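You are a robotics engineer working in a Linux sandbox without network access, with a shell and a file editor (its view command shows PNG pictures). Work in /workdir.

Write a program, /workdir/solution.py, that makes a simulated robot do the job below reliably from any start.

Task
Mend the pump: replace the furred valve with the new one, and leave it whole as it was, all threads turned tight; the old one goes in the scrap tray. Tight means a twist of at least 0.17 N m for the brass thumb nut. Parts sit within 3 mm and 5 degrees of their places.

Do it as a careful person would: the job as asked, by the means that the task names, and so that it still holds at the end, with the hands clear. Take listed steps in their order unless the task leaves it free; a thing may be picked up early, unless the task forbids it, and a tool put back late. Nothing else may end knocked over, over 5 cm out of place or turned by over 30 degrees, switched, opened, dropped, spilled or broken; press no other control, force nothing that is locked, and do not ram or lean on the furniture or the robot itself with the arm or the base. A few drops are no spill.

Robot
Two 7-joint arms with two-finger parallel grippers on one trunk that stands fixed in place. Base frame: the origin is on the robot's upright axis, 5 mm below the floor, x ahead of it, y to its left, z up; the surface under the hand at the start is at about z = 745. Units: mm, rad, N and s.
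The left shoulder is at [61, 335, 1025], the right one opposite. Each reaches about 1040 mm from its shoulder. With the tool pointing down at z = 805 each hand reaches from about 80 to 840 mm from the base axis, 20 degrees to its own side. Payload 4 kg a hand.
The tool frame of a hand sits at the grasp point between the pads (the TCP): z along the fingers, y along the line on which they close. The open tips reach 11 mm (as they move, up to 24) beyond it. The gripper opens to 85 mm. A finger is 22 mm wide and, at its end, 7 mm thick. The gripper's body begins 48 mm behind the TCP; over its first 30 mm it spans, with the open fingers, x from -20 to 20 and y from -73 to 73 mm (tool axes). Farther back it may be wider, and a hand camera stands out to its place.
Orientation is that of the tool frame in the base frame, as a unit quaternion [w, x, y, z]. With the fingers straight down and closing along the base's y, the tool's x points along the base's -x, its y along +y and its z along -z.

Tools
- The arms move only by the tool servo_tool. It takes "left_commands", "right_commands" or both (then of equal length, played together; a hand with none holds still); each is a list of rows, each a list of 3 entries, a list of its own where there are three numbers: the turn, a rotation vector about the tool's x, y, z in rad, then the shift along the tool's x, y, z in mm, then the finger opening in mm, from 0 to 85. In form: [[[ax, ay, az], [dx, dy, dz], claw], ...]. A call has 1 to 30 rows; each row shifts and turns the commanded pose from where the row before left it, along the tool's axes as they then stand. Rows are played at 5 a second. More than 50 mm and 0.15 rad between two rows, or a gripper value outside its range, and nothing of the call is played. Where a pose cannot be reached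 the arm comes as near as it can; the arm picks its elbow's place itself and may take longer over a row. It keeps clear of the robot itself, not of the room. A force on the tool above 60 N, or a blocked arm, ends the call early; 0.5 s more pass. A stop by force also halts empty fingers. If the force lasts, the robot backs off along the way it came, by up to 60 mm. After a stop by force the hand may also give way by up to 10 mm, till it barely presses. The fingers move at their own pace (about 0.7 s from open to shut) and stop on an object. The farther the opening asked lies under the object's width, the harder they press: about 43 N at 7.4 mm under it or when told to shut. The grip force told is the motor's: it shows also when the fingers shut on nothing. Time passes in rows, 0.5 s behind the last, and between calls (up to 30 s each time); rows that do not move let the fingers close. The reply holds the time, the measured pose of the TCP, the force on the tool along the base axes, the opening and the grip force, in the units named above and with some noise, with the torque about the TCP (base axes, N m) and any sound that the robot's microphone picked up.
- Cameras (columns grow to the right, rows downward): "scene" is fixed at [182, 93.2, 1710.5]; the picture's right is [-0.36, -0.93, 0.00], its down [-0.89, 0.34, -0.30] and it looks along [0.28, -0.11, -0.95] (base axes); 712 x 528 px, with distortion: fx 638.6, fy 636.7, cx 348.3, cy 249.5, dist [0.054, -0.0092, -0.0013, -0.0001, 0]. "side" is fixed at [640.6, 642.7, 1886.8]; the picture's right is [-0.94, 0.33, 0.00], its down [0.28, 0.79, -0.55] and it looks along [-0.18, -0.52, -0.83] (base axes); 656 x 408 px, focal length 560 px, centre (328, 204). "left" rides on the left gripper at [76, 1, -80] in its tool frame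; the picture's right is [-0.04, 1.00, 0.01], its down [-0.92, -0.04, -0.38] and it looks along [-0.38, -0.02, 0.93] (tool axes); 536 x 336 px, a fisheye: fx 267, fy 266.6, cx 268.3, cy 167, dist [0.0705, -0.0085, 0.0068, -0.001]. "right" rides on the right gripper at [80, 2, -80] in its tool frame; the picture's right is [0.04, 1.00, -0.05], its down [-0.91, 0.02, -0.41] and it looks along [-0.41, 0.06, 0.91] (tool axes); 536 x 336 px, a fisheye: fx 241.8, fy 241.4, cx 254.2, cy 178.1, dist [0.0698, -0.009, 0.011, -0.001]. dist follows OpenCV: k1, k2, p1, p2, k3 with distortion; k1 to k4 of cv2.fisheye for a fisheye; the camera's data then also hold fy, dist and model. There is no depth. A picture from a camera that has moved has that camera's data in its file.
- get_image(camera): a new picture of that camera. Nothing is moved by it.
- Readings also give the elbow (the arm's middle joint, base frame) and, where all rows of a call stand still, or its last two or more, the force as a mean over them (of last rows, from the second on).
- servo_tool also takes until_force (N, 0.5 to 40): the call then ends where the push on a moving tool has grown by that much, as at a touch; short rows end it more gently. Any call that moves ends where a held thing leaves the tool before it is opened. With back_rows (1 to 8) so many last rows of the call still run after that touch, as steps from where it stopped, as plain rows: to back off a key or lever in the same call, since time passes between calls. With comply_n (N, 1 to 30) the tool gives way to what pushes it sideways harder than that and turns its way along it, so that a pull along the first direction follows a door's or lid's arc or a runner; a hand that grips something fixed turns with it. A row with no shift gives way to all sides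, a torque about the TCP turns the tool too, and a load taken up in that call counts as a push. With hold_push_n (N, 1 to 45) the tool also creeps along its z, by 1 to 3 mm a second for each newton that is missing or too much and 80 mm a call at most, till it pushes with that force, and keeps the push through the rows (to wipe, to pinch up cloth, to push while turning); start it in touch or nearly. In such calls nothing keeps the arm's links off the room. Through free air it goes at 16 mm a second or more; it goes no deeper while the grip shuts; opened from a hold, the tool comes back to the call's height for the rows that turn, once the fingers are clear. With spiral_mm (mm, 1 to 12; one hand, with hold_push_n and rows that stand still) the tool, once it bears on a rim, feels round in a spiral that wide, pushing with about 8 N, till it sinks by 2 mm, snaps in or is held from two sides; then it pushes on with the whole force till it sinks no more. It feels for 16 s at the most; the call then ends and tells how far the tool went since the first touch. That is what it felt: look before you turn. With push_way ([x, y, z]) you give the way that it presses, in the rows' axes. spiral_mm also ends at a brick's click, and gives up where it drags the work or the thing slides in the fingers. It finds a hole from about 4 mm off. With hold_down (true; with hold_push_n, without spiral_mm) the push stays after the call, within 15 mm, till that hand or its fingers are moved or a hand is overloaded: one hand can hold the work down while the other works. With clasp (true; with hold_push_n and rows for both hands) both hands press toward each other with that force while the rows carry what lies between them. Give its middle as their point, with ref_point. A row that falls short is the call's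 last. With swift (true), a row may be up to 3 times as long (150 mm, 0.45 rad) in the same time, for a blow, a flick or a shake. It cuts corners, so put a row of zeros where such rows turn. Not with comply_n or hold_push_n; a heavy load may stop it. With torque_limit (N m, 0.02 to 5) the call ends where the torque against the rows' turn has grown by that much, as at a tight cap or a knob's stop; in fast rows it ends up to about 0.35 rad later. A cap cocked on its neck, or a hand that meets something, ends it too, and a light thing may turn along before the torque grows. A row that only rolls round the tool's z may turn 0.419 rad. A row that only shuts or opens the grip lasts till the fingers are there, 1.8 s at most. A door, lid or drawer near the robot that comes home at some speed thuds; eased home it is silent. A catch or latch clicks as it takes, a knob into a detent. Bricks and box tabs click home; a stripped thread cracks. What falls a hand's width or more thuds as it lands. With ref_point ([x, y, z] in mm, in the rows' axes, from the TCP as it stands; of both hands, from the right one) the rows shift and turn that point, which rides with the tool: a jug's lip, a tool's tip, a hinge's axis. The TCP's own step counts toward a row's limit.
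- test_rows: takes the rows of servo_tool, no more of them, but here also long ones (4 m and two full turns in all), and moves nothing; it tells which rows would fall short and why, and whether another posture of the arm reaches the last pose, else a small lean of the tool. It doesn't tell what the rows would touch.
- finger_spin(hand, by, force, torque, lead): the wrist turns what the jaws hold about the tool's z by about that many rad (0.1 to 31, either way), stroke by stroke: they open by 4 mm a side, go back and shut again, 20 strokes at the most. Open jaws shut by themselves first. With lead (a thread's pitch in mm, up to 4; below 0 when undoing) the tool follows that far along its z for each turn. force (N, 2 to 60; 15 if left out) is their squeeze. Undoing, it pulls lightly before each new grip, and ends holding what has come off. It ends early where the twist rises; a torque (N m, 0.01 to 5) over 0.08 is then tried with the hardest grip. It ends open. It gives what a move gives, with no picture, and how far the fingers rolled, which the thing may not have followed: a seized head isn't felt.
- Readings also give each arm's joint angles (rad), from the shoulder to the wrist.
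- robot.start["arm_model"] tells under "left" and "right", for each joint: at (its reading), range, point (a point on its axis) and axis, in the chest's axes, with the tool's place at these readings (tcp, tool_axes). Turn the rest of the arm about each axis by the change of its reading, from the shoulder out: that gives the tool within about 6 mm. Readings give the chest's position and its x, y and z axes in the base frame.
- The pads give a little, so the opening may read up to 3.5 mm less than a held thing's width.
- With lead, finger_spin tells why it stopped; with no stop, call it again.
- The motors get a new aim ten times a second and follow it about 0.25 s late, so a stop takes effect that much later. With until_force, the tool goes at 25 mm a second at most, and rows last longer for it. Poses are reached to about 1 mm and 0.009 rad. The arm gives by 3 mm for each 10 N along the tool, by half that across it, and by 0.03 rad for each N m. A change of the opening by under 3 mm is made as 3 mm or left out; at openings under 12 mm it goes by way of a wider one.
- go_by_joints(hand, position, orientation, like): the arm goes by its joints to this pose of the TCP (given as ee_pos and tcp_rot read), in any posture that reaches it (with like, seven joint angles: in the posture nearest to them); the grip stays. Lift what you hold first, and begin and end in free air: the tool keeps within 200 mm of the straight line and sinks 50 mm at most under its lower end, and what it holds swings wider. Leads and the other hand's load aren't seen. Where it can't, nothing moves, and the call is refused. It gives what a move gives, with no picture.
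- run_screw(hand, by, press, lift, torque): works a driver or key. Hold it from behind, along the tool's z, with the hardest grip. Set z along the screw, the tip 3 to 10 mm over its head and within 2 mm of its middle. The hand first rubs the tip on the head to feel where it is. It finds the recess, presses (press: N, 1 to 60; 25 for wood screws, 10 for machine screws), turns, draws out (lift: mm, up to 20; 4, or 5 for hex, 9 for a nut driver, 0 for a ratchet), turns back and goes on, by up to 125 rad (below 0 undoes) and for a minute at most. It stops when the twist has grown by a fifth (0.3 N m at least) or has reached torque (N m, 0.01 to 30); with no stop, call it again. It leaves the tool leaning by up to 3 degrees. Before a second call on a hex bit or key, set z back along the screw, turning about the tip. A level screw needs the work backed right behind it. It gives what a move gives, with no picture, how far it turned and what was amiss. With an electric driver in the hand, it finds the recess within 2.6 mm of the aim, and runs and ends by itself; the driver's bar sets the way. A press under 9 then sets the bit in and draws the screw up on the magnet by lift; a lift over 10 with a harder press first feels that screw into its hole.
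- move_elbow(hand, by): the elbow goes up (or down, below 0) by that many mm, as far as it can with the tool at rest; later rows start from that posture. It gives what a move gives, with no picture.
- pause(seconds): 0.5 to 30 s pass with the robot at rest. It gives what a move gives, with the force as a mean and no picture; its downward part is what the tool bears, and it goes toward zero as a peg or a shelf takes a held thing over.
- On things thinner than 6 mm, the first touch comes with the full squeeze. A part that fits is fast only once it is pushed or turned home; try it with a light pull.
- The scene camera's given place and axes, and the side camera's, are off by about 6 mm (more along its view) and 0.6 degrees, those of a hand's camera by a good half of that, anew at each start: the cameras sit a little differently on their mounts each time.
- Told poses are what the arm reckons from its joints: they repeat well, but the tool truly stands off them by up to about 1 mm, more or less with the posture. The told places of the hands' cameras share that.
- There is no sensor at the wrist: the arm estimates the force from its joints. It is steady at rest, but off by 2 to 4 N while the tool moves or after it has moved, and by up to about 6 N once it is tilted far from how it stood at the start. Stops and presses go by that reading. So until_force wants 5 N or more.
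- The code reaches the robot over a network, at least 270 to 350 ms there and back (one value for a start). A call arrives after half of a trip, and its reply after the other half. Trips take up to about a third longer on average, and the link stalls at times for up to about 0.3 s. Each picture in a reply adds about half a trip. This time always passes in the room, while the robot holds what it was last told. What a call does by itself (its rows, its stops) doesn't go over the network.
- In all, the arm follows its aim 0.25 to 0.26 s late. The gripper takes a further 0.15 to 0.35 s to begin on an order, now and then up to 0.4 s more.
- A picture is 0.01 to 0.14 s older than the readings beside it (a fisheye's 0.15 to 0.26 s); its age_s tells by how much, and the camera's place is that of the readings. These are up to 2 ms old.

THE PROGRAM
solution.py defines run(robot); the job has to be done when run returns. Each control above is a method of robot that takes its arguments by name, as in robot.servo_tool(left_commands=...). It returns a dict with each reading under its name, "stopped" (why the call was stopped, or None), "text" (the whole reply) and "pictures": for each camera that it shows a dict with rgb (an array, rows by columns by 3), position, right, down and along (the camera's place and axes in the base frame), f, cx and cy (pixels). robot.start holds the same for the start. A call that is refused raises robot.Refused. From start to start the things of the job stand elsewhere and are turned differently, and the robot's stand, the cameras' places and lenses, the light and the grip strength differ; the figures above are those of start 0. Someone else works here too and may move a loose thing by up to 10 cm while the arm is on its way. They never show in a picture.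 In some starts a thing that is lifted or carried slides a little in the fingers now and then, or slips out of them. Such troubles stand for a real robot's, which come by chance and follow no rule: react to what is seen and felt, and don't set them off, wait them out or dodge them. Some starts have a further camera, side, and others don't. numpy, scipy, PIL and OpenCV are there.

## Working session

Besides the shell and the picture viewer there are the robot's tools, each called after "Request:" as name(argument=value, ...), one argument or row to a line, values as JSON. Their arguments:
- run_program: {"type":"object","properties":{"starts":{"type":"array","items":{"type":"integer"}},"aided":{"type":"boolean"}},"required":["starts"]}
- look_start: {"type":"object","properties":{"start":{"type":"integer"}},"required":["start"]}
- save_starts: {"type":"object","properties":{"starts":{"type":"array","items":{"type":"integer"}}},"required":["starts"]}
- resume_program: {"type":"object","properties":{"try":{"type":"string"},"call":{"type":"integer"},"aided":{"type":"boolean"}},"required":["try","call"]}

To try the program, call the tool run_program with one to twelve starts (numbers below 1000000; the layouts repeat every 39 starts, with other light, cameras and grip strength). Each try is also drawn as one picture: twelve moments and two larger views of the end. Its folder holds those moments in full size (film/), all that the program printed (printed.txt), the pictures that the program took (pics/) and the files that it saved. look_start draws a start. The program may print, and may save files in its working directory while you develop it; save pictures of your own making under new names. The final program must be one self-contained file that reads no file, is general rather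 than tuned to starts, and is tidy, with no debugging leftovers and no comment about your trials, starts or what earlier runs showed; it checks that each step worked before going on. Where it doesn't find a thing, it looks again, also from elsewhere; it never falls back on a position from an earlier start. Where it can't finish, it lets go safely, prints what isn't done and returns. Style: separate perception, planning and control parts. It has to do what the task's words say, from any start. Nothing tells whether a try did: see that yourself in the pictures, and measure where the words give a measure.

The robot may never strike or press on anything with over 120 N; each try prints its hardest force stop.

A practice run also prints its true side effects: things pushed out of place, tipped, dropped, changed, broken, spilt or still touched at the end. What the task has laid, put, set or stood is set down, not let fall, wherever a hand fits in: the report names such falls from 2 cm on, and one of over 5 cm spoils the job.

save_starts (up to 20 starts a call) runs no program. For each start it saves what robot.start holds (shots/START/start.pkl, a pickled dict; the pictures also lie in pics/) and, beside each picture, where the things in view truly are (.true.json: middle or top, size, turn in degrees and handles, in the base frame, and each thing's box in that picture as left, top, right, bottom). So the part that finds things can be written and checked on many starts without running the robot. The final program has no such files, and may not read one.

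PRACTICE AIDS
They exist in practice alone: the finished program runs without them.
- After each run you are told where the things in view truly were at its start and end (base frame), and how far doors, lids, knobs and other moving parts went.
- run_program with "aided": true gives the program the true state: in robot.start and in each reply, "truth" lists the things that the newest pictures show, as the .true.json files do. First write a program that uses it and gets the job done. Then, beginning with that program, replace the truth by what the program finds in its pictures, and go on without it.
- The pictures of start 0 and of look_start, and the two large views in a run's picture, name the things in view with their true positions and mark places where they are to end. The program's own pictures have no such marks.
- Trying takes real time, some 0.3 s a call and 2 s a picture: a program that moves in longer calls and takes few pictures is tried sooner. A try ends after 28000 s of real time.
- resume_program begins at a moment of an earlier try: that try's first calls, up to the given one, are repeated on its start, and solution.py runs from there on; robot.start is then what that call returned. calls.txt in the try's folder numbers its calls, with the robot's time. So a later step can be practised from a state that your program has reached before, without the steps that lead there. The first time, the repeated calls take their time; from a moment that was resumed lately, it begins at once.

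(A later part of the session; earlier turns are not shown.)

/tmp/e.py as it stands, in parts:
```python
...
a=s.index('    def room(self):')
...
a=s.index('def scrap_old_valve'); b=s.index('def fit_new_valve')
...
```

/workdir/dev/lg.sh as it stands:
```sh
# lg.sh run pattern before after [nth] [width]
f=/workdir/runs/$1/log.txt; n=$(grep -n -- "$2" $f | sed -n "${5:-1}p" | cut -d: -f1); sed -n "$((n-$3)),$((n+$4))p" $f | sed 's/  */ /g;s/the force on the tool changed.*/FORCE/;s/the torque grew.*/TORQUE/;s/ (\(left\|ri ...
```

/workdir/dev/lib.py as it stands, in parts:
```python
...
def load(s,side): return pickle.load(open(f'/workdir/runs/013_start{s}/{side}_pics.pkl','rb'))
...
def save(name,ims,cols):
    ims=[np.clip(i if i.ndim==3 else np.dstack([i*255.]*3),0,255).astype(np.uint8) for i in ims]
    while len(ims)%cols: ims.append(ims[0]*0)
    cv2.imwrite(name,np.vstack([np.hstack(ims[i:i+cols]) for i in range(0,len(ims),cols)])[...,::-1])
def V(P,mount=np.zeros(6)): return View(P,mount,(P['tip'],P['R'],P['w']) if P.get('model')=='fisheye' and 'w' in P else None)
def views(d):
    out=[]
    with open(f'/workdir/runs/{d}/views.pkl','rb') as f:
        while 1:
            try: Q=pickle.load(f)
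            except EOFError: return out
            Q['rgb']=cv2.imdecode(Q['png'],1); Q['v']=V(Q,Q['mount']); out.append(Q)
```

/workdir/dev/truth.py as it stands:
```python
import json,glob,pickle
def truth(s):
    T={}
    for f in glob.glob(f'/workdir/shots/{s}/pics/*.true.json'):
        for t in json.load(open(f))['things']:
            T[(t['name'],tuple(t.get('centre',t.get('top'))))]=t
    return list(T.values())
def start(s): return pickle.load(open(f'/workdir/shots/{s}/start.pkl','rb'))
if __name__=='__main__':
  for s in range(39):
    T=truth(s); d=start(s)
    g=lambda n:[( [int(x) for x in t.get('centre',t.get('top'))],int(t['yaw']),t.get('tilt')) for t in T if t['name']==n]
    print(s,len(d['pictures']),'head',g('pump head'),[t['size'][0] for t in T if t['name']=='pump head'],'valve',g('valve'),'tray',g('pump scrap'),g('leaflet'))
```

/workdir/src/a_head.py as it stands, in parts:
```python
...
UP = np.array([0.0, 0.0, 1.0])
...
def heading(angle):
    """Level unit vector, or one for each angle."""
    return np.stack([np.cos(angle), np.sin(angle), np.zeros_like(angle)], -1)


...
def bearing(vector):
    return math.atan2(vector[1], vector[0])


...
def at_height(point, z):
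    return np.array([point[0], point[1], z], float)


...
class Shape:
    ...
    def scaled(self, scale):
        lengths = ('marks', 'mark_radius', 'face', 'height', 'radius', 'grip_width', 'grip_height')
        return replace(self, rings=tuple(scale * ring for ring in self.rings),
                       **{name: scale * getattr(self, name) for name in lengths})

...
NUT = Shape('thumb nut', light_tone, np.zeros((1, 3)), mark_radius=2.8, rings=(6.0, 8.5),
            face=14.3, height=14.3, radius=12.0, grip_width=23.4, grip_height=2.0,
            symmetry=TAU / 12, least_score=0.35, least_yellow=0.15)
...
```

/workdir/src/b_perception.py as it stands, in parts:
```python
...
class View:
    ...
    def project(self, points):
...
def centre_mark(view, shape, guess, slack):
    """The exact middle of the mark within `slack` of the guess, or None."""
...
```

Request:
run_program(
  starts=[3900,3901,3902,3903,3904,3905,3907,3910,3911,3913,3914,3916],
)

```text
start 3900: the program ran to its end; ended at 1208 s after 394 calls; force stops 0; side effects: none; picture: runs/026_start3900/film.png
truly, at the start (base frame, mm): valve middle [534.0, 131.0, 757.0], turned 55.0 degrees; pump head middle [454.0, 16.0, 859.0], turned -93.0 degrees; brass thumb nut middle [493.0, 14.0, 858.0], turned -93.0 degrees; brass thumb nut middle [417.0, 56.0, 858.0], turned -93.0 degrees; brass thumb nut middle [413.0, -20.0, 858.0], turned -93.0 degrees; pump scrap top [435.0, -149.0, 749.0], turned -77.0 degrees; scrap tray middle [435.0, -149.0, 757.0], turned -77.0 degrees; spacer tube middle [341.0, -281.0, 793.0], turned -83.0 degrees; spacer tube middle [347.0, -330.0, 793.0], turned -83.0 degrees; spacer tube middle [353.0, -379.0, 793.0], turned -83.0 degrees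; spacer holder middle [347.0, -330.0, 758.0], turned -83.0 degrees; sealing washer middle [284.0, -320.0, 749.0], turned -80.0 degrees; vent dome middle [561.0, -373.0, 764.0], turned -111.0 degrees
truly, at the end (base frame, mm): valve middle [445.0, 16.0, 843.0], turned 26.0 degrees; pump head middle [455.0, 16.0, 859.0], turned -93.0 degrees; brass thumb nut middle [493.0, 14.0, 858.0], turned 61.0 degrees; brass thumb nut middle [417.0, 56.0, 858.0], turned 118.0 degrees; brass thumb nut middle [413.0, -20.0, 858.0], turned 108.0 degrees; furred valve middle [433.0, -149.0, 760.0], turned -93.0 degrees; pump scrap top [435.0, -149.0, 749.0], turned -77.0 degrees; vent base middle [484.0, -573.0, 794.0], turned -95.0 degrees; spacer tube middle [353.0, -379.0, 793.0], turned -83.0 degrees; sealing washer middle [350.0, -454.0, 749.0], turned -68.0 degrees; fly screen middle [497.0, -788.0, 782.0], turned -49.0 degrees; thumb nut middle [254.0, -518.0, 753.0], turned -44.0 degrees; spacer tube middle [347.0, -330.0, 793.0], turned -83.0 degrees; sealing washer middle [271.0, -434.0, 749.0], turned -59.0 degrees; fan wheel middle [381.0, -803.0, 755.0], turned -93.0 degrees; vent dome middle [561.0, -373.0, 764.0], turned -111.0 degrees
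Setback: the thumb nut slipped out of the fingers.
The pump is mended.
real 1210 s, clock 1207, calls 394

start 3901: the program ran to its end; ended at 1053 s after 353 calls; force stops 0; side effects: none; picture: runs/026_start3901/film.png
truly, at the start (base frame, mm): valve middle [573.0, 77.0, 752.0], turned 8.0 degrees; pump head middle [425.0, 36.0, 855.0], turned -87.0 degrees; brass thumb nut middle [464.0, 38.0, 854.0], turned 125.0 degrees; brass thumb nut middle [383.0, 72.0, 854.0], turned 112.0 degrees; brass thumb nut middle [388.0, -5.0, 855.0], turned 177.0 degrees; pump scrap top [396.0, -80.0, 744.0], turned 81.0 degrees; spacer tube middle [361.0, -228.0, 791.0], turned -88.0 degrees; spacer tube middle [363.0, -282.0, 791.0], turned -88.0 degrees; scrap tray middle [396.0, -80.0, 752.0], turned 81.0 degrees; spacer tube middle [365.0, -335.0, 791.0], turned -88.0 degrees; spacer holder middle [363.0, -282.0, 754.0], turned -88.0 degrees
truly, at the end (base frame, mm): valve middle [415.0, 35.0, 838.0], turned 33.0 degrees; pump head middle [425.0, 35.0, 855.0], turned -87.0 degrees; brass thumb nut middle [464.0, 38.0, 853.0], turned 63.0 degrees; brass thumb nut middle [383.0, 72.0, 853.0], turned 48.0 degrees; brass thumb nut middle [388.0, -5.0, 853.0], turned 162.0 degrees; furred valve middle [397.0, -79.0, 755.0], turned -87.0 degrees; pump scrap top [396.0, -80.0, 744.0], turned 81.0 degrees; vent base middle [523.0, -588.0, 788.0], turned -66.0 degrees; thumb nut middle [338.0, -488.0, 747.0], turned -139.0 degrees; sealing washer middle [331.0, -427.0, 744.0], turned -35.0 degrees; fly screen middle [550.0, -779.0, 779.0], turned -64.0 degrees; spacer tube middle [365.0, -335.0, 791.0], turned -88.0 degrees; fan wheel middle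 [438.0, -786.0, 750.0], turned -87.0 degrees; sealing washer middle [275.0, -451.0, 744.0], turned -28.0 degrees; white plug middle [657.0, 465.0, 746.0], turned -87.0 degrees; spacer tube middle [363.0, -282.0, 791.0], turned -88.0 degrees
The pump is mended.
real 1070 s, clock 1053, calls 353

start 3902: the program ran to its end; ended at 1025 s after 344 calls; force stops 0; side effects: none; picture: runs/026_start3902/film.png
truly, at the start (base frame, mm): valve middle [469.0, 100.0, 759.0], turned -46.0 degrees; pump head middle [504.0, -45.0, 860.0], turned -104.0 degrees; brass thumb nut middle [542.0, -55.0, 860.0], turned -61.0 degrees; brass thumb nut middle [476.0, 1.0, 861.0], turned -121.0 degrees; brass thumb nut middle [458.0, -72.0, 860.0], turned -52.0 degrees; pump scrap top [619.0, -117.0, 751.0], turned -69.0 degrees; spacer tube middle [390.0, -316.0, 797.0], turned -119.0 degrees; spacer tube middle [365.0, -361.0, 797.0], turned -119.0 degrees; spacer tube middle [340.0, -406.0, 797.0], turned -119.0 degrees; spacer holder middle [365.0, -361.0, 761.0], turned -119.0 degrees; scrap tray middle [619.0, -117.0, 759.0], turned -69.0 degrees; vent dome middle [527.0, -411.0, 766.0], turned -127.0 degrees
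truly, at the end (base frame, mm): valve middle [496.0, -43.0, 844.0], turned -44.0 degrees; pump head middle [505.0, -45.0, 860.0], turned -104.0 degrees; brass thumb nut middle [542.0, -55.0, 859.0], turned -64.0 degrees; brass thumb nut middle [476.0, 1.0, 859.0], turned 74.0 degrees; brass thumb nut middle [458.0, -72.0, 859.0], turned -59.0 degrees; furred valve middle [622.0, -116.0, 763.0], turned -104.0 degrees; pump scrap top [619.0, -117.0, 751.0], turned -69.0 degrees; vent base middle [375.0, -651.0, 796.0], turned -158.0 degrees; spacer tube middle [340.0, -406.0, 797.0], turned -119.0 degrees; spacer tube middle [365.0, -361.0, 797.0], turned -119.0 degrees; vent dome middle [527.0, -411.0, 766.0], turned -127.0 degrees; leaflet middle [695.0, -698.0, 877.0], turned -115.0 degrees; spacer tube middle [390.0, -316.0, 797.0], turned -119.0 degrees; spacer holder middle [365.0, -361.0, 761.0], turned -119.0 degrees; fly screen middle [393.0, -844.0, 782.0], turned -142.0 degrees; sealing washer middle [263.0, -422.0, 751.0], turned -105.0 degrees
The pump is mended.
real 1033 s, clock 1025, calls 344

start 3903: the program ran to its end; ended at 1039 s after 348 calls; force stops 0; side effects: none; picture: runs/026_start3903/film.png
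truly, at the start (base frame, mm): valve middle [652.0, 82.0, 753.0], turned 160.0 degrees; pump head middle [553.0, 87.0, 854.0], turned -85.0 degrees; brass thumb nut middle [591.0, 91.0, 855.0], turned -137.0 degrees; brass thumb nut middle [510.0, 121.0, 854.0], turned 124.0 degrees; brass thumb nut middle [518.0, 46.0, 853.0], turned -85.0 degrees; pump scrap top [567.0, -60.0, 745.0], turned -93.0 degrees; spacer tube middle [511.0, -241.0, 790.0], turned -81.0 degrees
truly, at the end (base frame, mm): valve middle [544.0, 86.0, 838.0], turned 156.0 degrees; pump head middle [553.0, 87.0, 854.0], turned -85.0 degrees; brass thumb nut middle [591.0, 91.0, 853.0], turned -174.0 degrees; brass thumb nut middle [510.0, 121.0, 853.0], turned 68.0 degrees; brass thumb nut middle [518.0, 46.0, 853.0], turned 104.0 degrees; furred valve middle [571.0, -61.0, 756.0], turned -85.0 degrees; pump scrap top [567.0, -60.0, 745.0], turned -93.0 degrees; thumb nut middle [465.0, -521.0, 748.0], turned -93.0 degrees; sealing washer middle [489.0, -416.0, 745.0], turned -85.0 degrees; vent base middle [605.0, -507.0, 790.0], turned -31.0 degrees; spacer tube middle [527.0, -342.0, 790.0], turned -81.0 degrees; fan wheel middle [596.0, -733.0, 752.0], turned -85.0 degrees; sealing washer middle [444.0, -350.0, 745.0], turned -85.0 degrees; spacer tube middle [519.0, -292.0, 790.0], turned -81.0 degrees; sealing washer middle [410.0, -318.0, 745.0], turned -96.0 degrees; spacer holder middle [519.0, -292.0, 754.0], turned -81.0 degrees
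The pump is mended.
real 1054 s, clock 1039, calls 348

start 3904: the program ran to its end; ended at 1078 s after 353 calls; force stops 0; side effects: none; picture: runs/026_start3904/film.png
truly, at the start (base frame, mm): valve middle [445.0, 138.0, 748.0], turned -22.0 degrees; pump head middle [504.0, -4.0, 851.0], turned -52.0 degrees; brass thumb nut middle [535.0, 20.0, 851.0], turned 6.0 degrees; brass thumb nut middle [450.0, 2.0, 851.0], turned 56.0 degrees; brass thumb nut middle [497.0, -58.0, 851.0], turned -87.0 degrees; pump scrap top [589.0, -115.0, 741.0], turned -40.0 degrees; scrap tray middle [589.0, -115.0, 749.0], turned -40.0 degrees; spacer tube middle [629.0, -346.0, 789.0], turned -18.0 degrees; red plug middle [496.0, 426.0, 743.0], turned -52.0 degrees
truly, at the end (base frame, mm): valve middle [497.0, -10.0, 834.0], turned -52.0 degrees; pump head middle [505.0, -4.0, 851.0], turned -52.0 degrees; brass thumb nut middle [535.0, 20.0, 849.0], turned 24.0 degrees; brass thumb nut middle [450.0, 2.0, 849.0], turned 38.0 degrees; brass thumb nut middle [497.0, -58.0, 849.0], turned 37.0 degrees; furred valve middle [587.0, -115.0, 752.0], turned -52.0 degrees; pump scrap top [589.0, -115.0, 741.0], turned -40.0 degrees; white plug middle [453.0, 481.0, 743.0], turned -52.0 degrees; red plug middle [496.0, 426.0, 743.0], turned -52.0 degrees; sealing washer middle [634.0, -463.0, 741.0], turned -31.0 degrees; sealing washer middle [603.0, -408.0, 741.0], turned -22.0 degrees; spacer tube middle [629.0, -346.0, 789.0], turned -18.0 degrees; spacer tube middle [680.0, -362.0, 789.0], turned -18.0 degrees
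The pump is mended.
real 1040 s, clock 1078, calls 353

start 3905: the program ran to its end; ended at 1260 s after 391 calls; force stops 0; side effects: none; picture: runs/026_start3905/film.png
truly, at the start (base frame, mm): valve middle [370.0, 76.0, 745.0], turned 179.0 degrees; pump head middle [471.0, -47.0, 849.0], turned -84.0 degrees; brass thumb nut middle [510.0, -43.0, 847.0], turned -84.0 degrees; brass thumb nut middle [428.0, -13.0, 847.0], turned -84.0 degrees; brass thumb nut middle [436.0, -90.0, 849.0], turned 97.0 degrees; pump scrap top [486.0, -183.0, 737.0], turned -93.0 degrees; spacer tube middle [396.0, -420.0, 780.0], turned -45.0 degrees; scrap tray middle [486.0, -183.0, 745.0], turned -93.0 degrees; spacer tube middle [431.0, -454.0, 780.0], turned -45.0 degrees; sealing washer middle [348.0, -379.0, 737.0], turned -88.0 degrees; spacer tube middle [465.0, -489.0, 780.0], turned -45.0 degrees; spacer holder middle [431.0, -454.0, 746.0], turned -45.0 degrees
truly, at the end (base frame, mm): valve middle [462.0, -48.0, 832.0], turned 156.0 degrees; pump head middle [471.0, -47.0, 849.0], turned -84.0 degrees; brass thumb nut middle [510.0, -43.0, 847.0], turned 174.0 degrees; brass thumb nut middle [428.0, -13.0, 847.0], turned 150.0 degrees; brass thumb nut middle [436.0, -90.0, 847.0], turned -158.0 degrees; furred valve middle [486.0, -183.0, 749.0], turned -84.0 degrees; pump scrap top [486.0, -183.0, 737.0], turned -93.0 degrees; spacer tube middle [465.0, -489.0, 780.0], turned -45.0 degrees; spacer tube middle [431.0, -454.0, 780.0], turned -45.0 degrees; thumb nut middle [416.0, -567.0, 740.0], turned -101.0 degrees; spacer tube middle [396.0, -420.0, 780.0], turned -45.0 degrees; sealing washer middle [381.0, -508.0, 737.0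], turned -89.0 degrees; spacer holder middle [431.0, -454.0, 746.0], turned -45.0 degrees; vent base middle [562.0, -648.0, 782.0], turned -114.0 degrees; sealing washer middle [343.0, -465.0, 737.0], turned -88.0 degrees; sealing washer middle [348.0, -379.0, 737.0], turned -88.0 degrees
The pump is mended.
real 1215 s, clock 1259, calls 391

start 3907: the program ran to its end; ended at 1195 s after 383 calls; force stops 0; side effects: none; picture: runs/026_start3907/film.png
truly, at the start (base frame, mm): valve middle [347.0, -7.0, 746.0], turned 179.0 degrees; pump head middle [483.0, -138.0, 846.0], turned -98.0 degrees; brass thumb nut middle [520.0, -143.0, 846.0], turned 122.0 degrees; brass thumb nut middle [451.0, -96.0, 847.0], turned -78.0 degrees; brass thumb nut middle [440.0, -169.0, 845.0], turned -98.0 degrees; pump scrap top [410.0, -286.0, 739.0], turned -62.0 degrees; spacer tube middle [354.0, -437.0, 786.0], turned -97.0 degrees; scrap tray middle [410.0, -286.0, 747.0], turned -62.0 degrees; spacer tube middle [347.0, -490.0, 786.0], turned -97.0 degrees; vent dome middle [506.0, -464.0, 757.0], turned -125.0 degrees; spacer tube middle [341.0, -542.0, 786.0], turned -97.0 degrees; spacer holder middle [347.0, -490.0, 749.0], turned -97.0 degrees
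truly, at the end (base frame, mm): valve middle [474.0, -136.0, 830.0], turned -159.0 degrees; pump head middle [483.0, -137.0, 846.0], turned -98.0 degrees; brass thumb nut middle [520.0, -143.0, 845.0], turned -72.0 degrees; brass thumb nut middle [451.0, -96.0, 845.0], turned 77.0 degrees; brass thumb nut middle [440.0, -169.0, 845.0], turned -80.0 degrees; furred valve middle [411.0, -286.0, 750.0], turned -98.0 degrees; pump scrap top [410.0, -286.0, 739.0], turned -62.0 degrees; spacer tube middle [341.0, -542.0, 786.0], turned -97.0 degrees; spacer tube middle [347.0, -490.0, 786.0], turned -97.0 degrees; spacer tube middle [354.0, -437.0, 786.0], turned -97.0 degrees; vent dome middle [506.0, -464.0, 757.0], turned -125.0 degrees; spacer holder middle [347.0, -490.0, 749.0], turned -97.0 degrees; vent base middle [467.0, -718.0, 784.0], turned -157.0 degrees; sealing washer middle [306.0, -625.0, 739.0], turned -74.0 degrees; sealing washer middle [256.0, -547.0, 739.0], turned -76.0 degrees; sealing washer middle [256.0, -481.0, 739.0], turned -111.0 degrees
The pump is mended.
real 1239 s, clock 1194, calls 383

start 3910: the program ran to its end; ended at 1021 s after 348 calls; force stops 0; side effects: none; picture: runs/026_start3910/film.png
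truly, at the start (base frame, mm): valve middle [469.0, 77.0, 743.0], turned -162.0 degrees; pump head middle [545.0, -78.0, 848.0], turned -76.0 degrees; brass thumb nut middle [584.0, -68.0, 847.0], turned -76.0 degrees; brass thumb nut middle [497.0, -50.0, 847.0], turned -76.0 degrees; brass thumb nut middle [515.0, -125.0, 847.0], turned -76.0 degrees; pump scrap top [681.0, -105.0, 735.0], turned 34.0 degrees; spacer tube middle [587.0, -414.0, 782.0], turned -105.0 degrees; spacer tube middle [574.0, -465.0, 782.0], turned -105.0 degrees; spacer tube middle [560.0, -515.0, 782.0], turned -105.0 degrees; sealing washer middle [505.0, -469.0, 735.0], turned -72.0 degrees; spacer holder middle [574.0, -465.0, 745.0], turned -105.0 degrees; sealing washer middle [488.0, -521.0, 735.0], turned -77.0 degrees; scrap tray middle [681.0, -105.0, 743.0], turned 34.0 degrees; vent dome middle [751.0, -394.0, 751.0], turned -24.0 degrees
truly, at the end (base frame, mm): valve middle [535.0, -80.0, 831.0], turned -136.0 degrees; pump head middle [544.0, -78.0, 848.0], turned -76.0 degrees; brass thumb nut middle [584.0, -68.0, 847.0], turned 44.0 degrees; brass thumb nut middle [497.0, -50.0, 847.0], turned 127.0 degrees; brass thumb nut middle [515.0, -125.0, 847.0], turned 27.0 degrees; furred valve middle [683.0, -107.0, 747.0], turned -76.0 degrees; pump scrap top [681.0, -105.0, 735.0], turned 34.0 degrees; spacer tube middle [560.0, -515.0, 782.0], turned -105.0 degrees; spacer tube middle [574.0, -465.0, 782.0], turned -105.0 degrees; sealing washer middle [488.0, -521.0, 735.0], turned -77.0 degrees; sealing washer middle [505.0, -469.0, 735.0], turned -72.0 degrees; sealing washer middle [549.0, -641.0, 735.0], turned -40.0 degrees; thumb nut middle [542.0, -693.0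, 739.0], turned -32.0 degrees; spacer tube middle [587.0, -414.0, 782.0], turned -105.0 degrees; spacer holder middle [574.0, -465.0, 745.0], turned -105.0 degrees; vent base middle [719.0, -657.0, 780.0], turned -35.0 degrees
The pump is mended.
real 1043 s, clock 1021, calls 348

start 3911: the program ran to its end; ended at 1272 s after 466 calls; force stops 0; side effects: none; picture: runs/026_start3911/film.png
truly, at the start (base frame, mm): valve middle [524.0, -142.0, 761.0], turned 61.0 degrees; pump head middle [412.0, -74.0, 863.0], turned -91.0 degrees; brass thumb nut middle [451.0, -75.0, 863.0], turned -135.0 degrees; brass thumb nut middle [374.0, -35.0, 863.0], turned 156.0 degrees; brass thumb nut middle [372.0, -111.0, 863.0], turned -23.0 degrees; pump scrap top [298.0, -176.0, 753.0], turned 37.0 degrees; spacer tube middle [345.0, -397.0, 798.0], turned -91.0 degrees; spacer tube middle [344.0, -448.0, 798.0], turned -91.0 degrees; spacer tube middle [343.0, -498.0, 798.0], turned -91.0 degrees; spacer holder middle [344.0, -448.0, 762.0], turned -91.0 degrees; vent dome middle [535.0, -426.0, 768.0], turned -48.0 degrees; leaflet middle [765.0, -153.0, 873.0], turned -88.0 degrees; sealing washer middle [277.0, -485.0, 753.0], turned -97.0 degrees; scrap tray middle [298.0, -176.0, 761.0], turned 37.0 degrees; sealing washer middle [229.0, -459.0, 753.0], turned -85.0 degrees; red plug middle [676.0, 266.0, 756.0], turned -91.0 degrees
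truly, at the end (base frame, mm): valve middle [404.0, -73.0, 847.0], turned 89.0 degrees; pump head middle [412.0, -74.0, 863.0], turned -91.0 degrees; brass thumb nut middle [451.0, -75.0, 862.0], turned -56.0 degrees; brass thumb nut middle [374.0, -35.0, 862.0], turned 43.0 degrees; brass thumb nut middle [372.0, -111.0, 862.0], turned 162.0 degrees; furred valve middle [298.0, -175.0, 765.0], turned -71.0 degrees; pump scrap top [298.0, -176.0, 753.0], turned 37.0 degrees; spacer tube middle [343.0, -498.0, 798.0], turned -91.0 degrees; spacer tube middle [344.0, -448.0, 798.0], turned -91.0 degrees; vent base middle [436.0, -683.0, 798.0], turned -132.0 degrees; spacer tube middle [345.0, -397.0, 798.0], turned -91.0 degrees; spacer holder middle [344.0, -448.0, 762.0], turned -91.0 degrees; vent dome middle [535.0, -426.0, 768.0], turned -48.0 degrees; sealing washer middle [277.0, -485.0, 753.0], turned -97.0 degrees; sealing washer middle [245.0, -577.0, 753.0], turned -143.0 degrees; thumb nut middle [238.0, -635.0, 757.0], turned -113.0 degrees
Setback: the thumb nut slipped out of the fingers.
Setback: the new valve does not sit right.
Setback: the thumb nut slipped out of the fingers.
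Setback: the thumb nut had toppled over.
The pump is mended.
real 1169 s, clock 1272, calls 466

start 3913: the program ran to its end; ended at 1039 s after 346 calls; force stops 0; side effects: none; picture: runs/026_start3913/film.png
truly, at the start (base frame, mm): valve middle [541.0, 30.0, 752.0], turned -27.0 degrees; pump head middle [665.0, -70.0, 857.0], turned -51.0 degrees; brass thumb nut middle [696.0, -45.0, 856.0], turned -51.0 degrees; brass thumb nut middle [609.0, -65.0, 856.0], turned -51.0 degrees; brass thumb nut middle [658.0, -126.0, 857.0], turned -85.0 degrees; pump scrap top [682.0, 91.0, 744.0], turned 46.0 degrees
truly, at the end (base frame, mm): valve middle [658.0, -76.0, 841.0], turned -51.0 degrees; pump head middle [665.0, -70.0, 857.0], turned -51.0 degrees; brass thumb nut middle [696.0, -45.0, 856.0], turned -44.0 degrees; brass thumb nut middle [609.0, -65.0, 856.0], turned -46.0 degrees; brass thumb nut middle [658.0, -126.0, 856.0], turned 3.0 degrees; furred valve middle [684.0, 89.0, 756.0], turned 80.0 degrees; pump scrap top [682.0, 91.0, 744.0], turned 46.0 degrees; white plug middle [606.0, 415.0, 747.0], turned -51.0 degrees; red plug middle [650.0, 360.0, 747.0], turned -51.0 degrees
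The pump is mended.
real 1004 s, clock 1039, calls 346

start 3914: the program ran to its end; ended at 1109 s after 375 calls; force stops 0; side effects: none; picture: runs/026_start3914/film.png
truly, at the start (base frame, mm): valve middle [375.0, 154.0, 754.0], turned 173.0 degrees; pump head middle [482.0, 62.0, 854.0], turned -85.0 degrees; brass thumb nut middle [520.0, 65.0, 852.0], turned -85.0 degrees; brass thumb nut middle [442.0, 95.0, 854.0], turned -177.0 degrees; brass thumb nut middle [448.0, 22.0, 853.0], turned 177.0 degrees; pump scrap top [354.0, 16.0, 746.0], turned 3.0 degrees; spacer tube middle [447.0, -202.0, 792.0], turned -120.0 degrees; spacer tube middle [421.0, -246.0, 792.0], turned -120.0 degrees; spacer tube middle [396.0, -291.0, 792.0], turned -120.0 degrees; spacer holder middle [421.0, -246.0, 756.0], turned -120.0 degrees; scrap tray middle [354.0, 16.0, 754.0], turned 3.0 degrees; leaflet middle [756.0, 84.0, 877.0], turned -86.0 degrees; sealing washer middle [336.0, -328.0, 746.0], turned -92.0 degrees; vent dome middle [612.0, -318.0, 762.0], turned -61.0 degrees; red plug middle [710.0, 427.0, 749.0], turned -85.0 degrees
truly, at the end (base frame, mm): valve middle [474.0, 61.0, 838.0], turned 155.0 degrees; pump head middle [483.0, 61.0, 854.0], turned -85.0 degrees; brass thumb nut middle [520.0, 65.0, 852.0], turned -164.0 degrees; brass thumb nut middle [442.0, 95.0, 852.0], turned 9.0 degrees; brass thumb nut middle [448.0, 22.0, 852.0], turned 156.0 degrees; furred valve middle [353.0, 13.0, 758.0], turned -80.0 degrees; pump scrap top [354.0, 16.0, 746.0], turned 3.0 degrees; thumb nut middle [370.0, -519.0, 750.0], turned -90.0 degrees; sealing washer middle [400.0, -484.0, 746.0], turned -92.0 degrees; vent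 base middle [571.0, -526.0, 791.0], turned -128.0 degrees; fly screen middle [615.0, -707.0, 776.0], turned -34.0 degrees; fan wheel middle [517.0, -759.0, 752.0], turned -85.0 degrees; sealing washer middle [345.0, -374.0, 746.0], turned -124.0 degrees; spacer tube middle [396.0, -291.0, 792.0], turned -120.0 degrees; sealing washer middle [336.0, -328.0, 746.0], turned -92.0 degrees; white plug middle [704.0, 497.0, 749.0], turned -85.0 degrees
Setback: the thumb nut slipped out of the fingers.
Setback: the thumb nut is no longer where it was.
The pump is mended.
real 1105 s, clock 1109, calls 375

start 3916: the program ran to its end; ended at 1011 s after 345 calls; force stops 0; side effects: none; picture: runs/026_start3916/film.png
truly, at the start (base frame, mm): valve middle [553.0, -67.0, 743.0], turned 74.0 degrees; pump head middle [584.0, 73.0, 848.0], turned -40.0 degrees; brass thumb nut middle [610.0, 104.0, 848.0], turned 85.0 degrees; brass thumb nut middle [529.0, 68.0, 847.0], turned 156.0 degrees; brass thumb nut middle [589.0, 17.0, 847.0], turned -40.0 degrees; pump scrap top [707.0, -32.0, 735.0], turned -31.0 degrees; scrap tray middle [707.0, -32.0, 743.0], turned -31.0 degrees; spacer tube middle [777.0, -170.0, 781.0], turned -23.0 degrees
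truly, at the end (base frame, mm): valve middle [579.0, 66.0, 831.0], turned 80.0 degrees; pump head middle [584.0, 74.0, 848.0], turned -40.0 degrees; brass thumb nut middle [610.0, 104.0, 847.0], turned 59.0 degrees; brass thumb nut middle [529.0, 68.0, 847.0], turned 74.0 degrees; brass thumb nut middle [589.0, 17.0, 847.0], turned 162.0 degrees; furred valve middle [708.0, -28.0, 747.0], turned -34.0 degrees; pump scrap top [707.0, -32.0, 735.0], turned -31.0 degrees; white plug middle [431.0, 537.0, 737.0], turned -40.0 degrees; red plug middle [485.0, 492.0, 737.0], turned -40.0 degrees
The pump is mended.
real 975 s, clock 1011, calls 345
```

```bash
cd /workdir && sh dev/lg.sh 026_start3911 "does not sit right" 34 34 1 140; grep -n "turn_over\|toppled_pose" runs/026_start3911/log.txt | sed 's/  */ /g' | cut -c1-150
```

```text
708: 307 744.6 > toppled_pose thumb nut [View View View View]
761: 310 763.1 PIC 83 toppled_pose []
762: 310 763.1 < toppled_pose Pose([ 456. -121.1 749.5] yaw 153.1 tilt 0.0 s0.79)
763: 310 763.1 > turn_over thumb nut Pose([ 456. -121.1 749.5] yaw 153.1 tilt 0.0 s0.79)sed: invalid option -- '3'
Usage: sed [OPTION]... {script-only-if-no-other-script} [input-file]...

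  -n, --quiet, --silent
                 suppress automatic printing of pattern space
      --debug
                 annotate program execution
  -e script, --expression=script
                 add the script to the commands to be executed
  -f script-file, --file=script-file
                 add the contents of script-file to the commands to be executed
  --follow-symlinks
                 follow symlinks when processing in place
  -i[SUFFIX], --in-place[=SUFFIX]
                 edit files in place (makes backup if SUFFIX supplied)
  -l N, --line-length=N
                 specify the desired line-wrap length for the 'l' command
  --posix
                 disable all GNU extensions.
  -E, -r, --regexp-extended
                 use extended regular expressions in the script
                 (for portability use POSIX -E).
  -s, --separate
                 consider files as separate rather than as a single,
                 continuous long stream.
      --sandbox
                 operate in sandbox mode (disable e/r/w commands).
  -u, --unbuffered
                 load minimal amounts of data from the input files and flush
                 the output buffers more often
  -z, --null-data
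                 separate lines by NUL characters
      --help     display this help and exit
      --version  output version information and exit

If no -e, --expression, -f, or --file option is given, then the first
non-option argument is taken as the sed script to interpret.  All
remaining arguments are names of input files; if no input files are
specified, then the standard input is read.

GNU sed home page: <https://www.gnu.org/software/sed/>.
General help using GNU software: <https://www.gnu.org/gethelp/>.
```

```bash
cd /workdir && sh dev/lg.sh 026_start3911 "attempt free_hand fit_new_valve" 0 88 1 140 | grep -v "unexplained\|candidates\|approach" | tail -n +12; sed -n '763,800p' runs/026_start3911/log.txt | grep "PIC\|> \|! " | sed 's/  */ /g' | cut -c1-110
```

```text
 181 500.0 < measure Pose([ 523.5 -141.4 747.4] yaw 31.4 tilt 2.5 s0.00)
 181 500.0 > pick_up new valve -2.59 0.00
 181 500.0 > reach_for new valve -2.59 0.00
 182 504.3 . r 14 [ 523.3 -140.9 816.8] y-149 l0.1 F [-0.8 -0.7 -0.2] T 0.01 w 27.6 g 0.0
 183 504.3 PIC 35 pick_up []
 183 504.3 fit new valve 6 rays d [ 0. -0.7 -0.1] dyaw 0.1 [Pose([ 523.6 -142. 748.8] yaw 31.5 tilt 1.6 s0.00) 0.29]
 183 504.3 > seize new valve
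 184 506.5 . r 3 [ 523.7 -141.5 779.9] y-149 l0.1 F [-1.3 -0.8 -0.1] T 0.16 w 27.6 g 0.0
 185 508.1 . r 4 [ 523.7 -142.5 762.3] y-149 l0.2 F [-1. -0.7 0.8] T 0.09 w 27.6 g 0.1
 186 509.8 . r 1 [ 523.6 -142.6 762.3] y-149 l0.2 F [-0.9 -0.6 0.7] T 0.09 w 13.7 g 42.6
 187 511.1 . r 2 [ 523.7 -141.8 767.4] y-149 l0.2 F [-0.8 -1.3 -1.2] T -0.08 w 13.7 g 42.4
 187 511.1 > insert 86.00 6.00 12
 188 514.7 . r 13 [402.4 -73.9 863.5] y-121 l0.3 F [-0.1 -1.2 -0.1] T 0.0 w 13.7 g 43.0
 188 514.7 > check_hold
 189 514.7 PIC 36 check_hold []
 189 514.7 fit new valve 2 rays d [-0. -0.2 0.8] dyaw 2.9 [Pose([402.4 -74.1 850.8] yaw 61.8 tilt 0.9 s0.00) 0.25]
 189 514.7 > feel 848.38 3 12
 190 519.2 . r 22 [402.4 -73.7 847. ] y-121 l0.1 F [-1.1 -1.3 0.9] T 0.07 w 13.7 g 43.0 stopped in row 16: FORCE
 190 519.2 < feel -1.38
 191 520.7 . r 1 [402.5 -73.7 847. ] y-121 l0.1 F [-0.8 -1.3 0.4] T 0.06 w 24.0 g 0.0
 191 520.7 > measure new valve Pose([402.8 -73.6 834.9] yaw -1.0 tilt 0.0 s0.00) -2.11
 192 523.3 . r 6 [441.5 -96.7 915.1] y-121 l0.3 F [-1.6 -0.6 -1.4] T -0.03 w 85.2 g 0.1
 193 523.3 PIC 37 measure []
 194 525.5 . r 3 [364.6 -50.1 914.8] y-121 l0.2 F [ 0. 0. -0.4] T 0.07 w 85.2 g 0.0
 195 525.5 PIC 38 measure []
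 195 525.5 fit new valve 10 rays d [-0.5 -0.6 -1.7] dyaw 4.4 [Pose([402.3 -74.2 833.2] yaw 3.4 tilt 1.6 s0.00) 0.27]
 195 525.5 < measure Pose([402.3 -74.2 833.2] yaw 3.4 tilt 1.6 s0.00)
 195 525.5 > extract new valve 86.00
 195 525.5 > take_hold new valve -2.04
 196 528.0 . r 6 [402.3 -73.4 863.7] y-116 l0.1 F [-0.8 -0.4 -0.3] T 0.06 w 23.3 g 0.0
 197 529.8 . r 4 [402.9 -73.8 848.5] y-116 l0.1 F [-0.9 0.1 -0.1] T 0.11 w 23.3 g 0.0
 198 531.3 . r 1 [402.9 -73.8 848.5] y-116 l0.1 F [-0.9 0. -0.2] T 0.12 w 13.7 g 42.7
 199 533.3 . r 6 [402.8 -73.6 874.7] y-116 l0.1 F [-0.5 -1.5 -2.1] T -0.03 w 13.7 g 42.9
 199 533.3 > insert 86.00 6.00 12
 200 535.4 . r 6 [402.1 -73.9 863.3] y-121 l0.1 F [-1.6 -1.5 0.3] T 0.02 w 13.7 g 42.9
 200 535.4 > check_hold
 201 535.4 PIC 39 check_hold []
 201 535.4 fit new valve 2 rays d [-0. -0.1 0.1] dyaw -0.9 [Pose([402. -74.1 849.8] yaw -2.0 tilt 1.4 s0.00) 0.23]
 201 535.4 > feel 848.50 3 12
 202 539.9 . r 22 [403.4 -73.7 848.4] y-121 l0.1 F [-1.7 -2.1 1.3] T 0.09 w 13.7 g 42.9 stopped in row 15: FORCE
 202 539.9 < feel -0.10
 203 541.1 . r 1 [403.4 -73.7 848.4] y-121 l0.1 F [-1.6 -1.9 0.8] T 0.08 w 24.0 g 0.0
 203 541.1 > measure new valve Pose([402.8 -73.6 834.9] yaw -1.0 tilt 0.0 s0.00) -2.11
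 204 543.6 . r 6 [441.5 -97.2 915.4] y-121 l0.1 F [-2.4 -1.9 -1.4] T -0.03 w 85.2 g 0.0
 205 543.6 PIC 40 measure []
 206 545.6 . r 3 [364.1 -50.7 915.2] y-121 l0.3 F [ 0.3 -1.3 0.2] T 0.0 w 85.2 g 0.1
 207 545.6 PIC 41 measure []
 207 545.6 fit new valve 10 rays d [ 0.6 -0.5 -0.8] dyaw 0.0 [Pose([403.4 -74. 834.1] yaw -1.0 tilt 2.1 s0.00) 0.27]
 207 545.6 < measure Pose([403.4 -74. 834.1] yaw -1.0 tilt 2.1 s0.00)
 207 545.6 < attempt True
 207 545.6 > attempt free_hand fit_head
 207 545.6 > fetch pump head [402.8 -73.6 885.1] -0.02
 207 545.6 > locate pump head
 208 548.4 . r 7 [ 457.2 -253.8 914.8] y-121 l0.2 F [-0.3 0.4 -1.1] T 0.09 w 85.2 g 0.1
 209 548.4 PIC 42 search []
 209 548.4 > measure pump head Pose([ 457.4 -253.3 748.9] yaw 359.4 tilt 0.0 s0.45)
 210 554.4 . r 19 [ 414.6 -266.2 914.7] y107 l0.2 F [ 0. -0.1 -1.2] T 0.02 w 85.2 g 0.0
 211 554.4 PIC 43 measure []
 212 556.4 . r 3 [ 500.8 -239.8 914.6] y107 l0.2 F [-2. -1.3 -1.1] T -0.04 w 85.2 g 0.1
 213 556.4 PIC 44 measure []
 310 763.1 > turn_over thumb nut Pose([ 456. -121.1 749.5] yaw 153.1 tilt 0.0 s0.79)
 310 763.1 > choose_spot thumb nut
 312 765.4 PIC 84 choose_spot []
 312 765.4 > reach_for thumb nut 2.67 0.20
 313 769.5 > seize thumb nut
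 314 770.9 > approach [ 456. -121.1 751.7]
 317 776.6 > park
 317 776.6 > set_down [ 456.8 -199.6 749.5]
 318 782.6 > approach [ 456.8 -199.6 766.9]
 319 784.5 > feel 755.94 5
 319 784.5 > approach [ 456.8 -199.6 744.9] 1.50 5.00 16.00
 321 788.9 ! locate Trouble('the thumb nut had toppled over')
 321 788.9 ! fetch Trouble('the thumb nut had toppled over')
 321 788.9 > fetch thumb nut [451.8 -74.8 870.5]
 321 788.9 > locate thumb nut
 323 792.4 PIC 85 search []
 323 792.4 > candidates thumb nut View
 323 792.4 > unexplained thumb nut View [Pose([ 443.7 -207.5 749.5] yaw 0.0 tilt 0.0 s0.70) Pose([496.7 24.5 7
 323 792.4 > measure thumb nut Pose([ 443.7 -207.5 749.5] yaw 0.0 tilt 0.0 s0.70)
```

```bash
cd /workdir/dev && grep -h "turned\|RESULT" ../runs/02[34]_*/printed.txt | cut -c1-90 | head -40; grep -l "180)" ../runs/02[0-4]_*/log.txt; cat > t1.py <<'E'
from lib import *
W=views('026_start3911'); ims=[]
for i,Q in enumerate(W):
    if Q['tag']=='check_hold' and Q['held']=='thumb nut':
        for q,p in ((W[i-1],W[i-1]['tip']-50*UP),(Q,Q['tip']+6*UP)):
            u,v=q['v'].project(p).astype(int); ims.append(cv2.resize(q['rgb'][v-40:v+40,u-40:u+40],None,fx=3,fy=3,interpolation=cv2.INTER_CUBIC)); print(i)
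save('/tmp/a.png',ims,6)
E
python3 t1.py
```

```text
RESULT True [([319.0, -152.0, 745.0], 0)]
RESULT True [([394.0, 12.0, 750.0], 0)]
 turned thumb nut [([742.0, 110.0, 743.0], 90)]
 turned thumb nut [([680.0, 162.0, 738.0], 0)]
RESULT True [([680.0, 162.0, 738.0], 0)]
RESULT True [([548.0, -88.0, 743.0], 0)]
RESULT True [([534.0, 30.0, 856.0], 0)]
 turned new valve [([408.0, 146.0, 772.0], 90)]
RESULT False [([407.0, 145.0, 953.0], 61)]
 turned thumb nut [([716.0, 201.0, 746.0], 90)]
RESULT True [([618.0, 11.0, 849.0], 0)]
RESULT True [([631.0, 141.0, 746.0], 0)]
RESULT True [([452.0, -11.0, 856.0], 0)]
RESULT True [([392.0, -13.0, 755.0], 0)]
 turned thumb nut [([622.0, 69.0, 751.0], 90)]
 turned thumb nut []
RESULT True []
 turned new valve []
RESULT False []
 turned thumb nut [([554.0, -116.0, 744.0], 90)]
RESULT True [([541.0, -40.0, 739.0], 0)]
RESULT True [([508.0, -61.0, 743.0], 0)]
 turned thumb nut [([561.0, 60.0, 751.0], 90)]
 turned thumb nut [([497.0, 84.0, 746.0], 180)]
RESULT True [([497.0, 84.0, 746.0], 180)]
RESULT True [([423.0, 24.0, 750.0], 0)]
 turned thumb nut [([523.0, 191.0, 743.0], 90)]
 turned thumb nut [([455.0, 143.0, 738.0], 0)]
RESULT True [([455.0, 143.0, 738.0], 0)]
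RESULT True [([472.0, -15.0, 743.0], 0)]
 turned thumb nut [([469.0, -97.0, 758.0], 90)]
 turned thumb nut [([460.0, -157.0, 753.0], 0)]
RESULT True [([460.0, -157.0, 753.0], 0)]
RESULT True [([406.0, 181.0, 757.0], 0)]
 turned thumb nut [([443.0, 135.0, 750.0], 90)]
    print('RESULT',attempt(w,free_hand,lambda w:locate(w,part)),_state(w,part))
 turned thumb nut [([722.0, 200.0, 741.0], 0)]
RESULT True [([722.0, 200.0, 741.0], 0)]
RESULT True [([544.0, -66.0, 746.0], 0)]
RESULT False []
../runs/020_start25/log.txt
../runs/020_start26/log.txt
../runs/020_start29/log.txt
../runs/023_start6/log.txt
89
89
94
94
99
99
```

View /tmp/a.png

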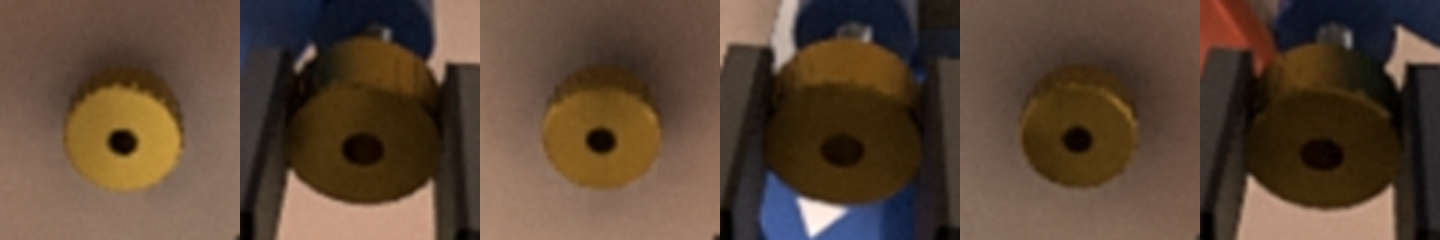

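```bash
cd /workdir && grep -n "180)" runs/020_start2[569]/log.txt runs/023_start6/log.txt | sed 's/  */ /g' | cut -c1-170; python3 - <<'E'
import json,glob
f=sorted(glob.glob('/workdir/shots/*/pics/*scene*.true.json')+glob.glob('/workdir/shots/*/*scene*.true.json'))[0]
T=json.load(open(f)); T=T if isinstance(T,list) else T.get('things') or T
print([t for t in T if 'brass' in t['name']][:1] if isinstance(T,list) else list(T))
E
```

```text
runs/020_start25/log.txt:173: 107 277.7 PIC 26 pics [('brass t', [550.0, -202.0, 737.0], -117.0, 180)]
runs/020_start25/log.txt:175: 109 279.4 PIC 27 pics [('brass t', [550.0, -202.0, 737.0], -117.0, 180)]
runs/020_start25/log.txt:177: 111 281.2 PIC 28 pics [('brass t', [550.0, -202.0, 737.0], -117.0, 180)]
runs/020_start25/log.txt:188: 121 292.0 PIC 32 search [('brass t', [550.0, -202.0, 737.0], -117.0, 180)]
runs/020_start25/log.txt:193: 123 294.1 PIC 33 measure [('brass t', [550.0, -202.0, 737.0], -117.0, 180)]
runs/020_start25/log.txt:195: 125 295.9 PIC 34 measure [('brass t', [550.0, -202.0, 737.0], -117.0, 180)]
runs/020_start25/log.txt:200: 127 299.8 PIC 35 pick_up [('brass t', [550.0, -202.0, 737.0], -117.0, 180)]
runs/020_start25/log.txt:212: 134 315.2 PIC 36 check_hold [('brass t', [521.0, -82.0, 860.0], 73.0, 180)]
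runs/020_start26/log.txt:178: 112 312.3 PIC 26 pics [('brass t', [558.0, 93.0, 739.0], 158.0, 180)]
runs/020_start26/log.txt:180: 114 314.2 PIC 27 pics [('brass t', [558.0, 93.0, 739.0], 158.0, 180)]
runs/020_start26/log.txt:182: 116 316.1 PIC 28 pics [('brass t', [558.0, 93.0, 739.0], 158.0, 180)]
runs/020_start26/log.txt:193: 126 327.4 PIC 32 search [('brass t', [558.0, 93.0, 739.0], 158.0, 180)]
runs/020_start26/log.txt:198: 128 329.6 PIC 33 measure [('brass t', [558.0, 93.0, 739.0], 158.0, 180)]
runs/020_start26/log.txt:200: 130 331.6 PIC 34 measure [('brass t', [558.0, 93.0, 739.0], 158.0, 180)]
runs/020_start26/log.txt:205: 132 335.4 PIC 35 pick_up [('brass t', [558.0, 93.0, 739.0], 158.0, 180)]
runs/020_start26/log.txt:216: 138 345.7 PIC 36 check_hold [('brass t', [505.0, -12.0, 857.0], -172.0, 180)]
runs/020_start29/log.txt:212: 134 330.8 PIC 36 check_hold [('brass t', [488.0, -64.0, 854.0], -42.0, 180)]
runs/023_start6/log.txt:360: 192 471.3 PIC 62 search [('brass t', [497.0, 84.0, 746.0], -51.0, 180)]
runs/023_start6/log.txt:365: 194 474.6 PIC 63 measure [('brass t', [497.0, 84.0, 746.0], -51.0, 180)]
runs/023_start6/log.txt:367: 196 476.7 PIC 64 measure [('brass t', [497.0, 84.0, 746.0], -51.0, 180)]
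runs/023_start6/log.txt:379: 202 483.9 PIC 66 measure [('valve', [428.0, 21.0, 750.0], -141.0, 0), ('brass t', [497.0, 84.0, 746.0], -51.0, 180)]
runs/023_start6/log.txt:406: 214 506.1 PIC 70 measure [('valve', [423.0, 24.0, 750.0], -135.0, 0), ('brass t', [497.0, 84.0, 746.0], -51.0, 180)]
[{'name': 'brass thumb nut', 'centre': [493.0, 14.0, 858.0], 'size': [24.0, 24.0, 14.0], 'yaw': -93.0, 'tilt': 0, 'foot_top_z': [850.0, 865.0], 'box': [315, 215, 332, 234]}]
```

```bash
cd /workdir/dev && cat > t1.py <<'E'
from lib import *
ims=[]
for d in ('020_start25','020_start26','020_start29'):
    W=views(d)
    for q,p in ((W[35],W[35]['tip']-50*UP),(W[36],W[36]['tip']+6*UP)):
        u,v=q['v'].project(p).astype(int); ims.append(cv2.resize(q['rgb'][v-40:v+40,u-40:u+40],None,fx=3,fy=3,interpolation=cv2.INTER_CUBIC))
save('/tmp/a.png',ims,6)
E
python3 t1.py
```

```text
(no output)
```

View /tmp/a.png

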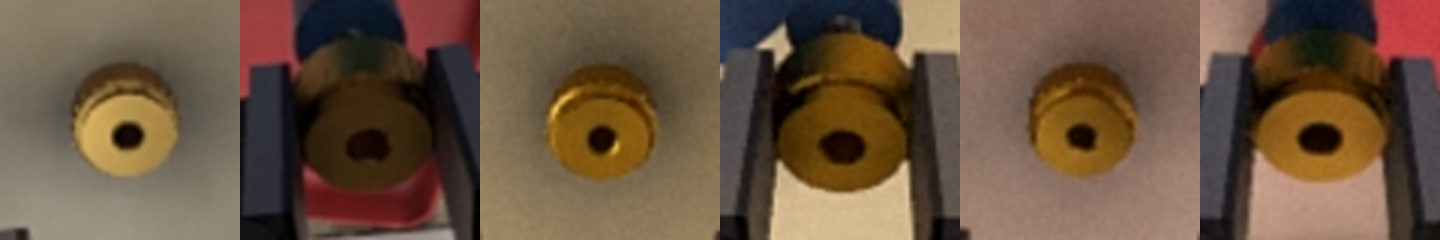

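```bash
cd /workdir/dev && cat > t2.py <<'E'
from lib import *
import os
out=[]
for d in sorted(glob.glob('/workdir/runs/02[256]_*'))+['020_start25','020_start26','020_start29']:
    d=os.path.basename(d); W=views(d)
    for i,Q in enumerate(W):
        if Q['tag']=='check_hold' and Q['held']=='thumb nut' and W[i-1]['tag']=='pick_up':
            if d.startswith('020') and i!=36: continue
            for q in (W[i-1],Q):
                q=dict(q); q.pop('v'); q.pop('rgb'); out.append((d,i,q))
pickle.dump(out,open('/tmp/nutviews.pkl','wb')); print(len(out))
E
python3 t2.py; cat > t1.py <<'E'
from lib import *
def face_radius(view, shape, middle):
    shares = np.linspace(0.7, 1.2, 51)
    ways = heading(bearing(middle - view.position) + np.linspace(-0.5, 0.5, 15))
    pixels = view.project(middle + shape.radius * shares[:, None, None] * ways)
    rgb = cv2.remap(view.rgb, np.float32(pixels), None, cv2.INTER_CUBIC)
    change = np.linalg.norm(ndimage.gaussian_filter1d(rgb, 3, axis=0, order=1), axis=-1)
    return np.median(shares[np.argmax(change, 0)])
R={}
for d,i,q in pickle.load(open('/tmp/nutviews.pkl','rb')):
    q['rgb']=cv2.imdecode(q['png'],1); v=V(q,q['mount']); sh=NUT.scaled(q['pump']['scale'])
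    top=at_height(q['tip'],q['pump']['foot'][2]+sh.face) if q['tag']=='pick_up' else q['tip']+(sh.face-2)*UP
    m=centre_mark(v,sh,top,5)
    R.setdefault((q['tag'],d[:3]=='020'),[]).append((round(face_radius(v,sh,m),2) if m is not None else -1,d,i))
for k,x in R.items():
    a=np.array([y[0] for y in x]); print(k,dict(zip(*map(list,np.unique(a,return_counts=True)))).items().__repr__().replace('np.float64','').replace('np.int64',''))
E
python3 t1.py
```

```text
218
('pick_up', False) dict_items([((0.84), (1)), ((0.85), (1)), ((0.86), (1)), ((0.94), (6)), ((0.95), (13)), ((0.96), (24)), ((0.97), (19)), ((0.98), (26)), ((0.99), (13)), ((1.0), (2))])
('check_hold', False) dict_items([((0.83), (1)), ((0.84), (1)), ((0.86), (1)), ((0.91), (2)), ((0.92), (2)), ((0.93), (11)), ((0.94), (25)), ((0.95), (19)), ((0.96), (25)), ((0.97), (10)), ((0.98), (6)), ((0.99), (2)), ((1.0), (1))])
('pick_up', True) dict_items([((0.85), (1)), ((0.87), (2))])
('check_hold', True) dict_items([((0.82), (1)), ((0.83), (1)), ((0.84), (1))])
```

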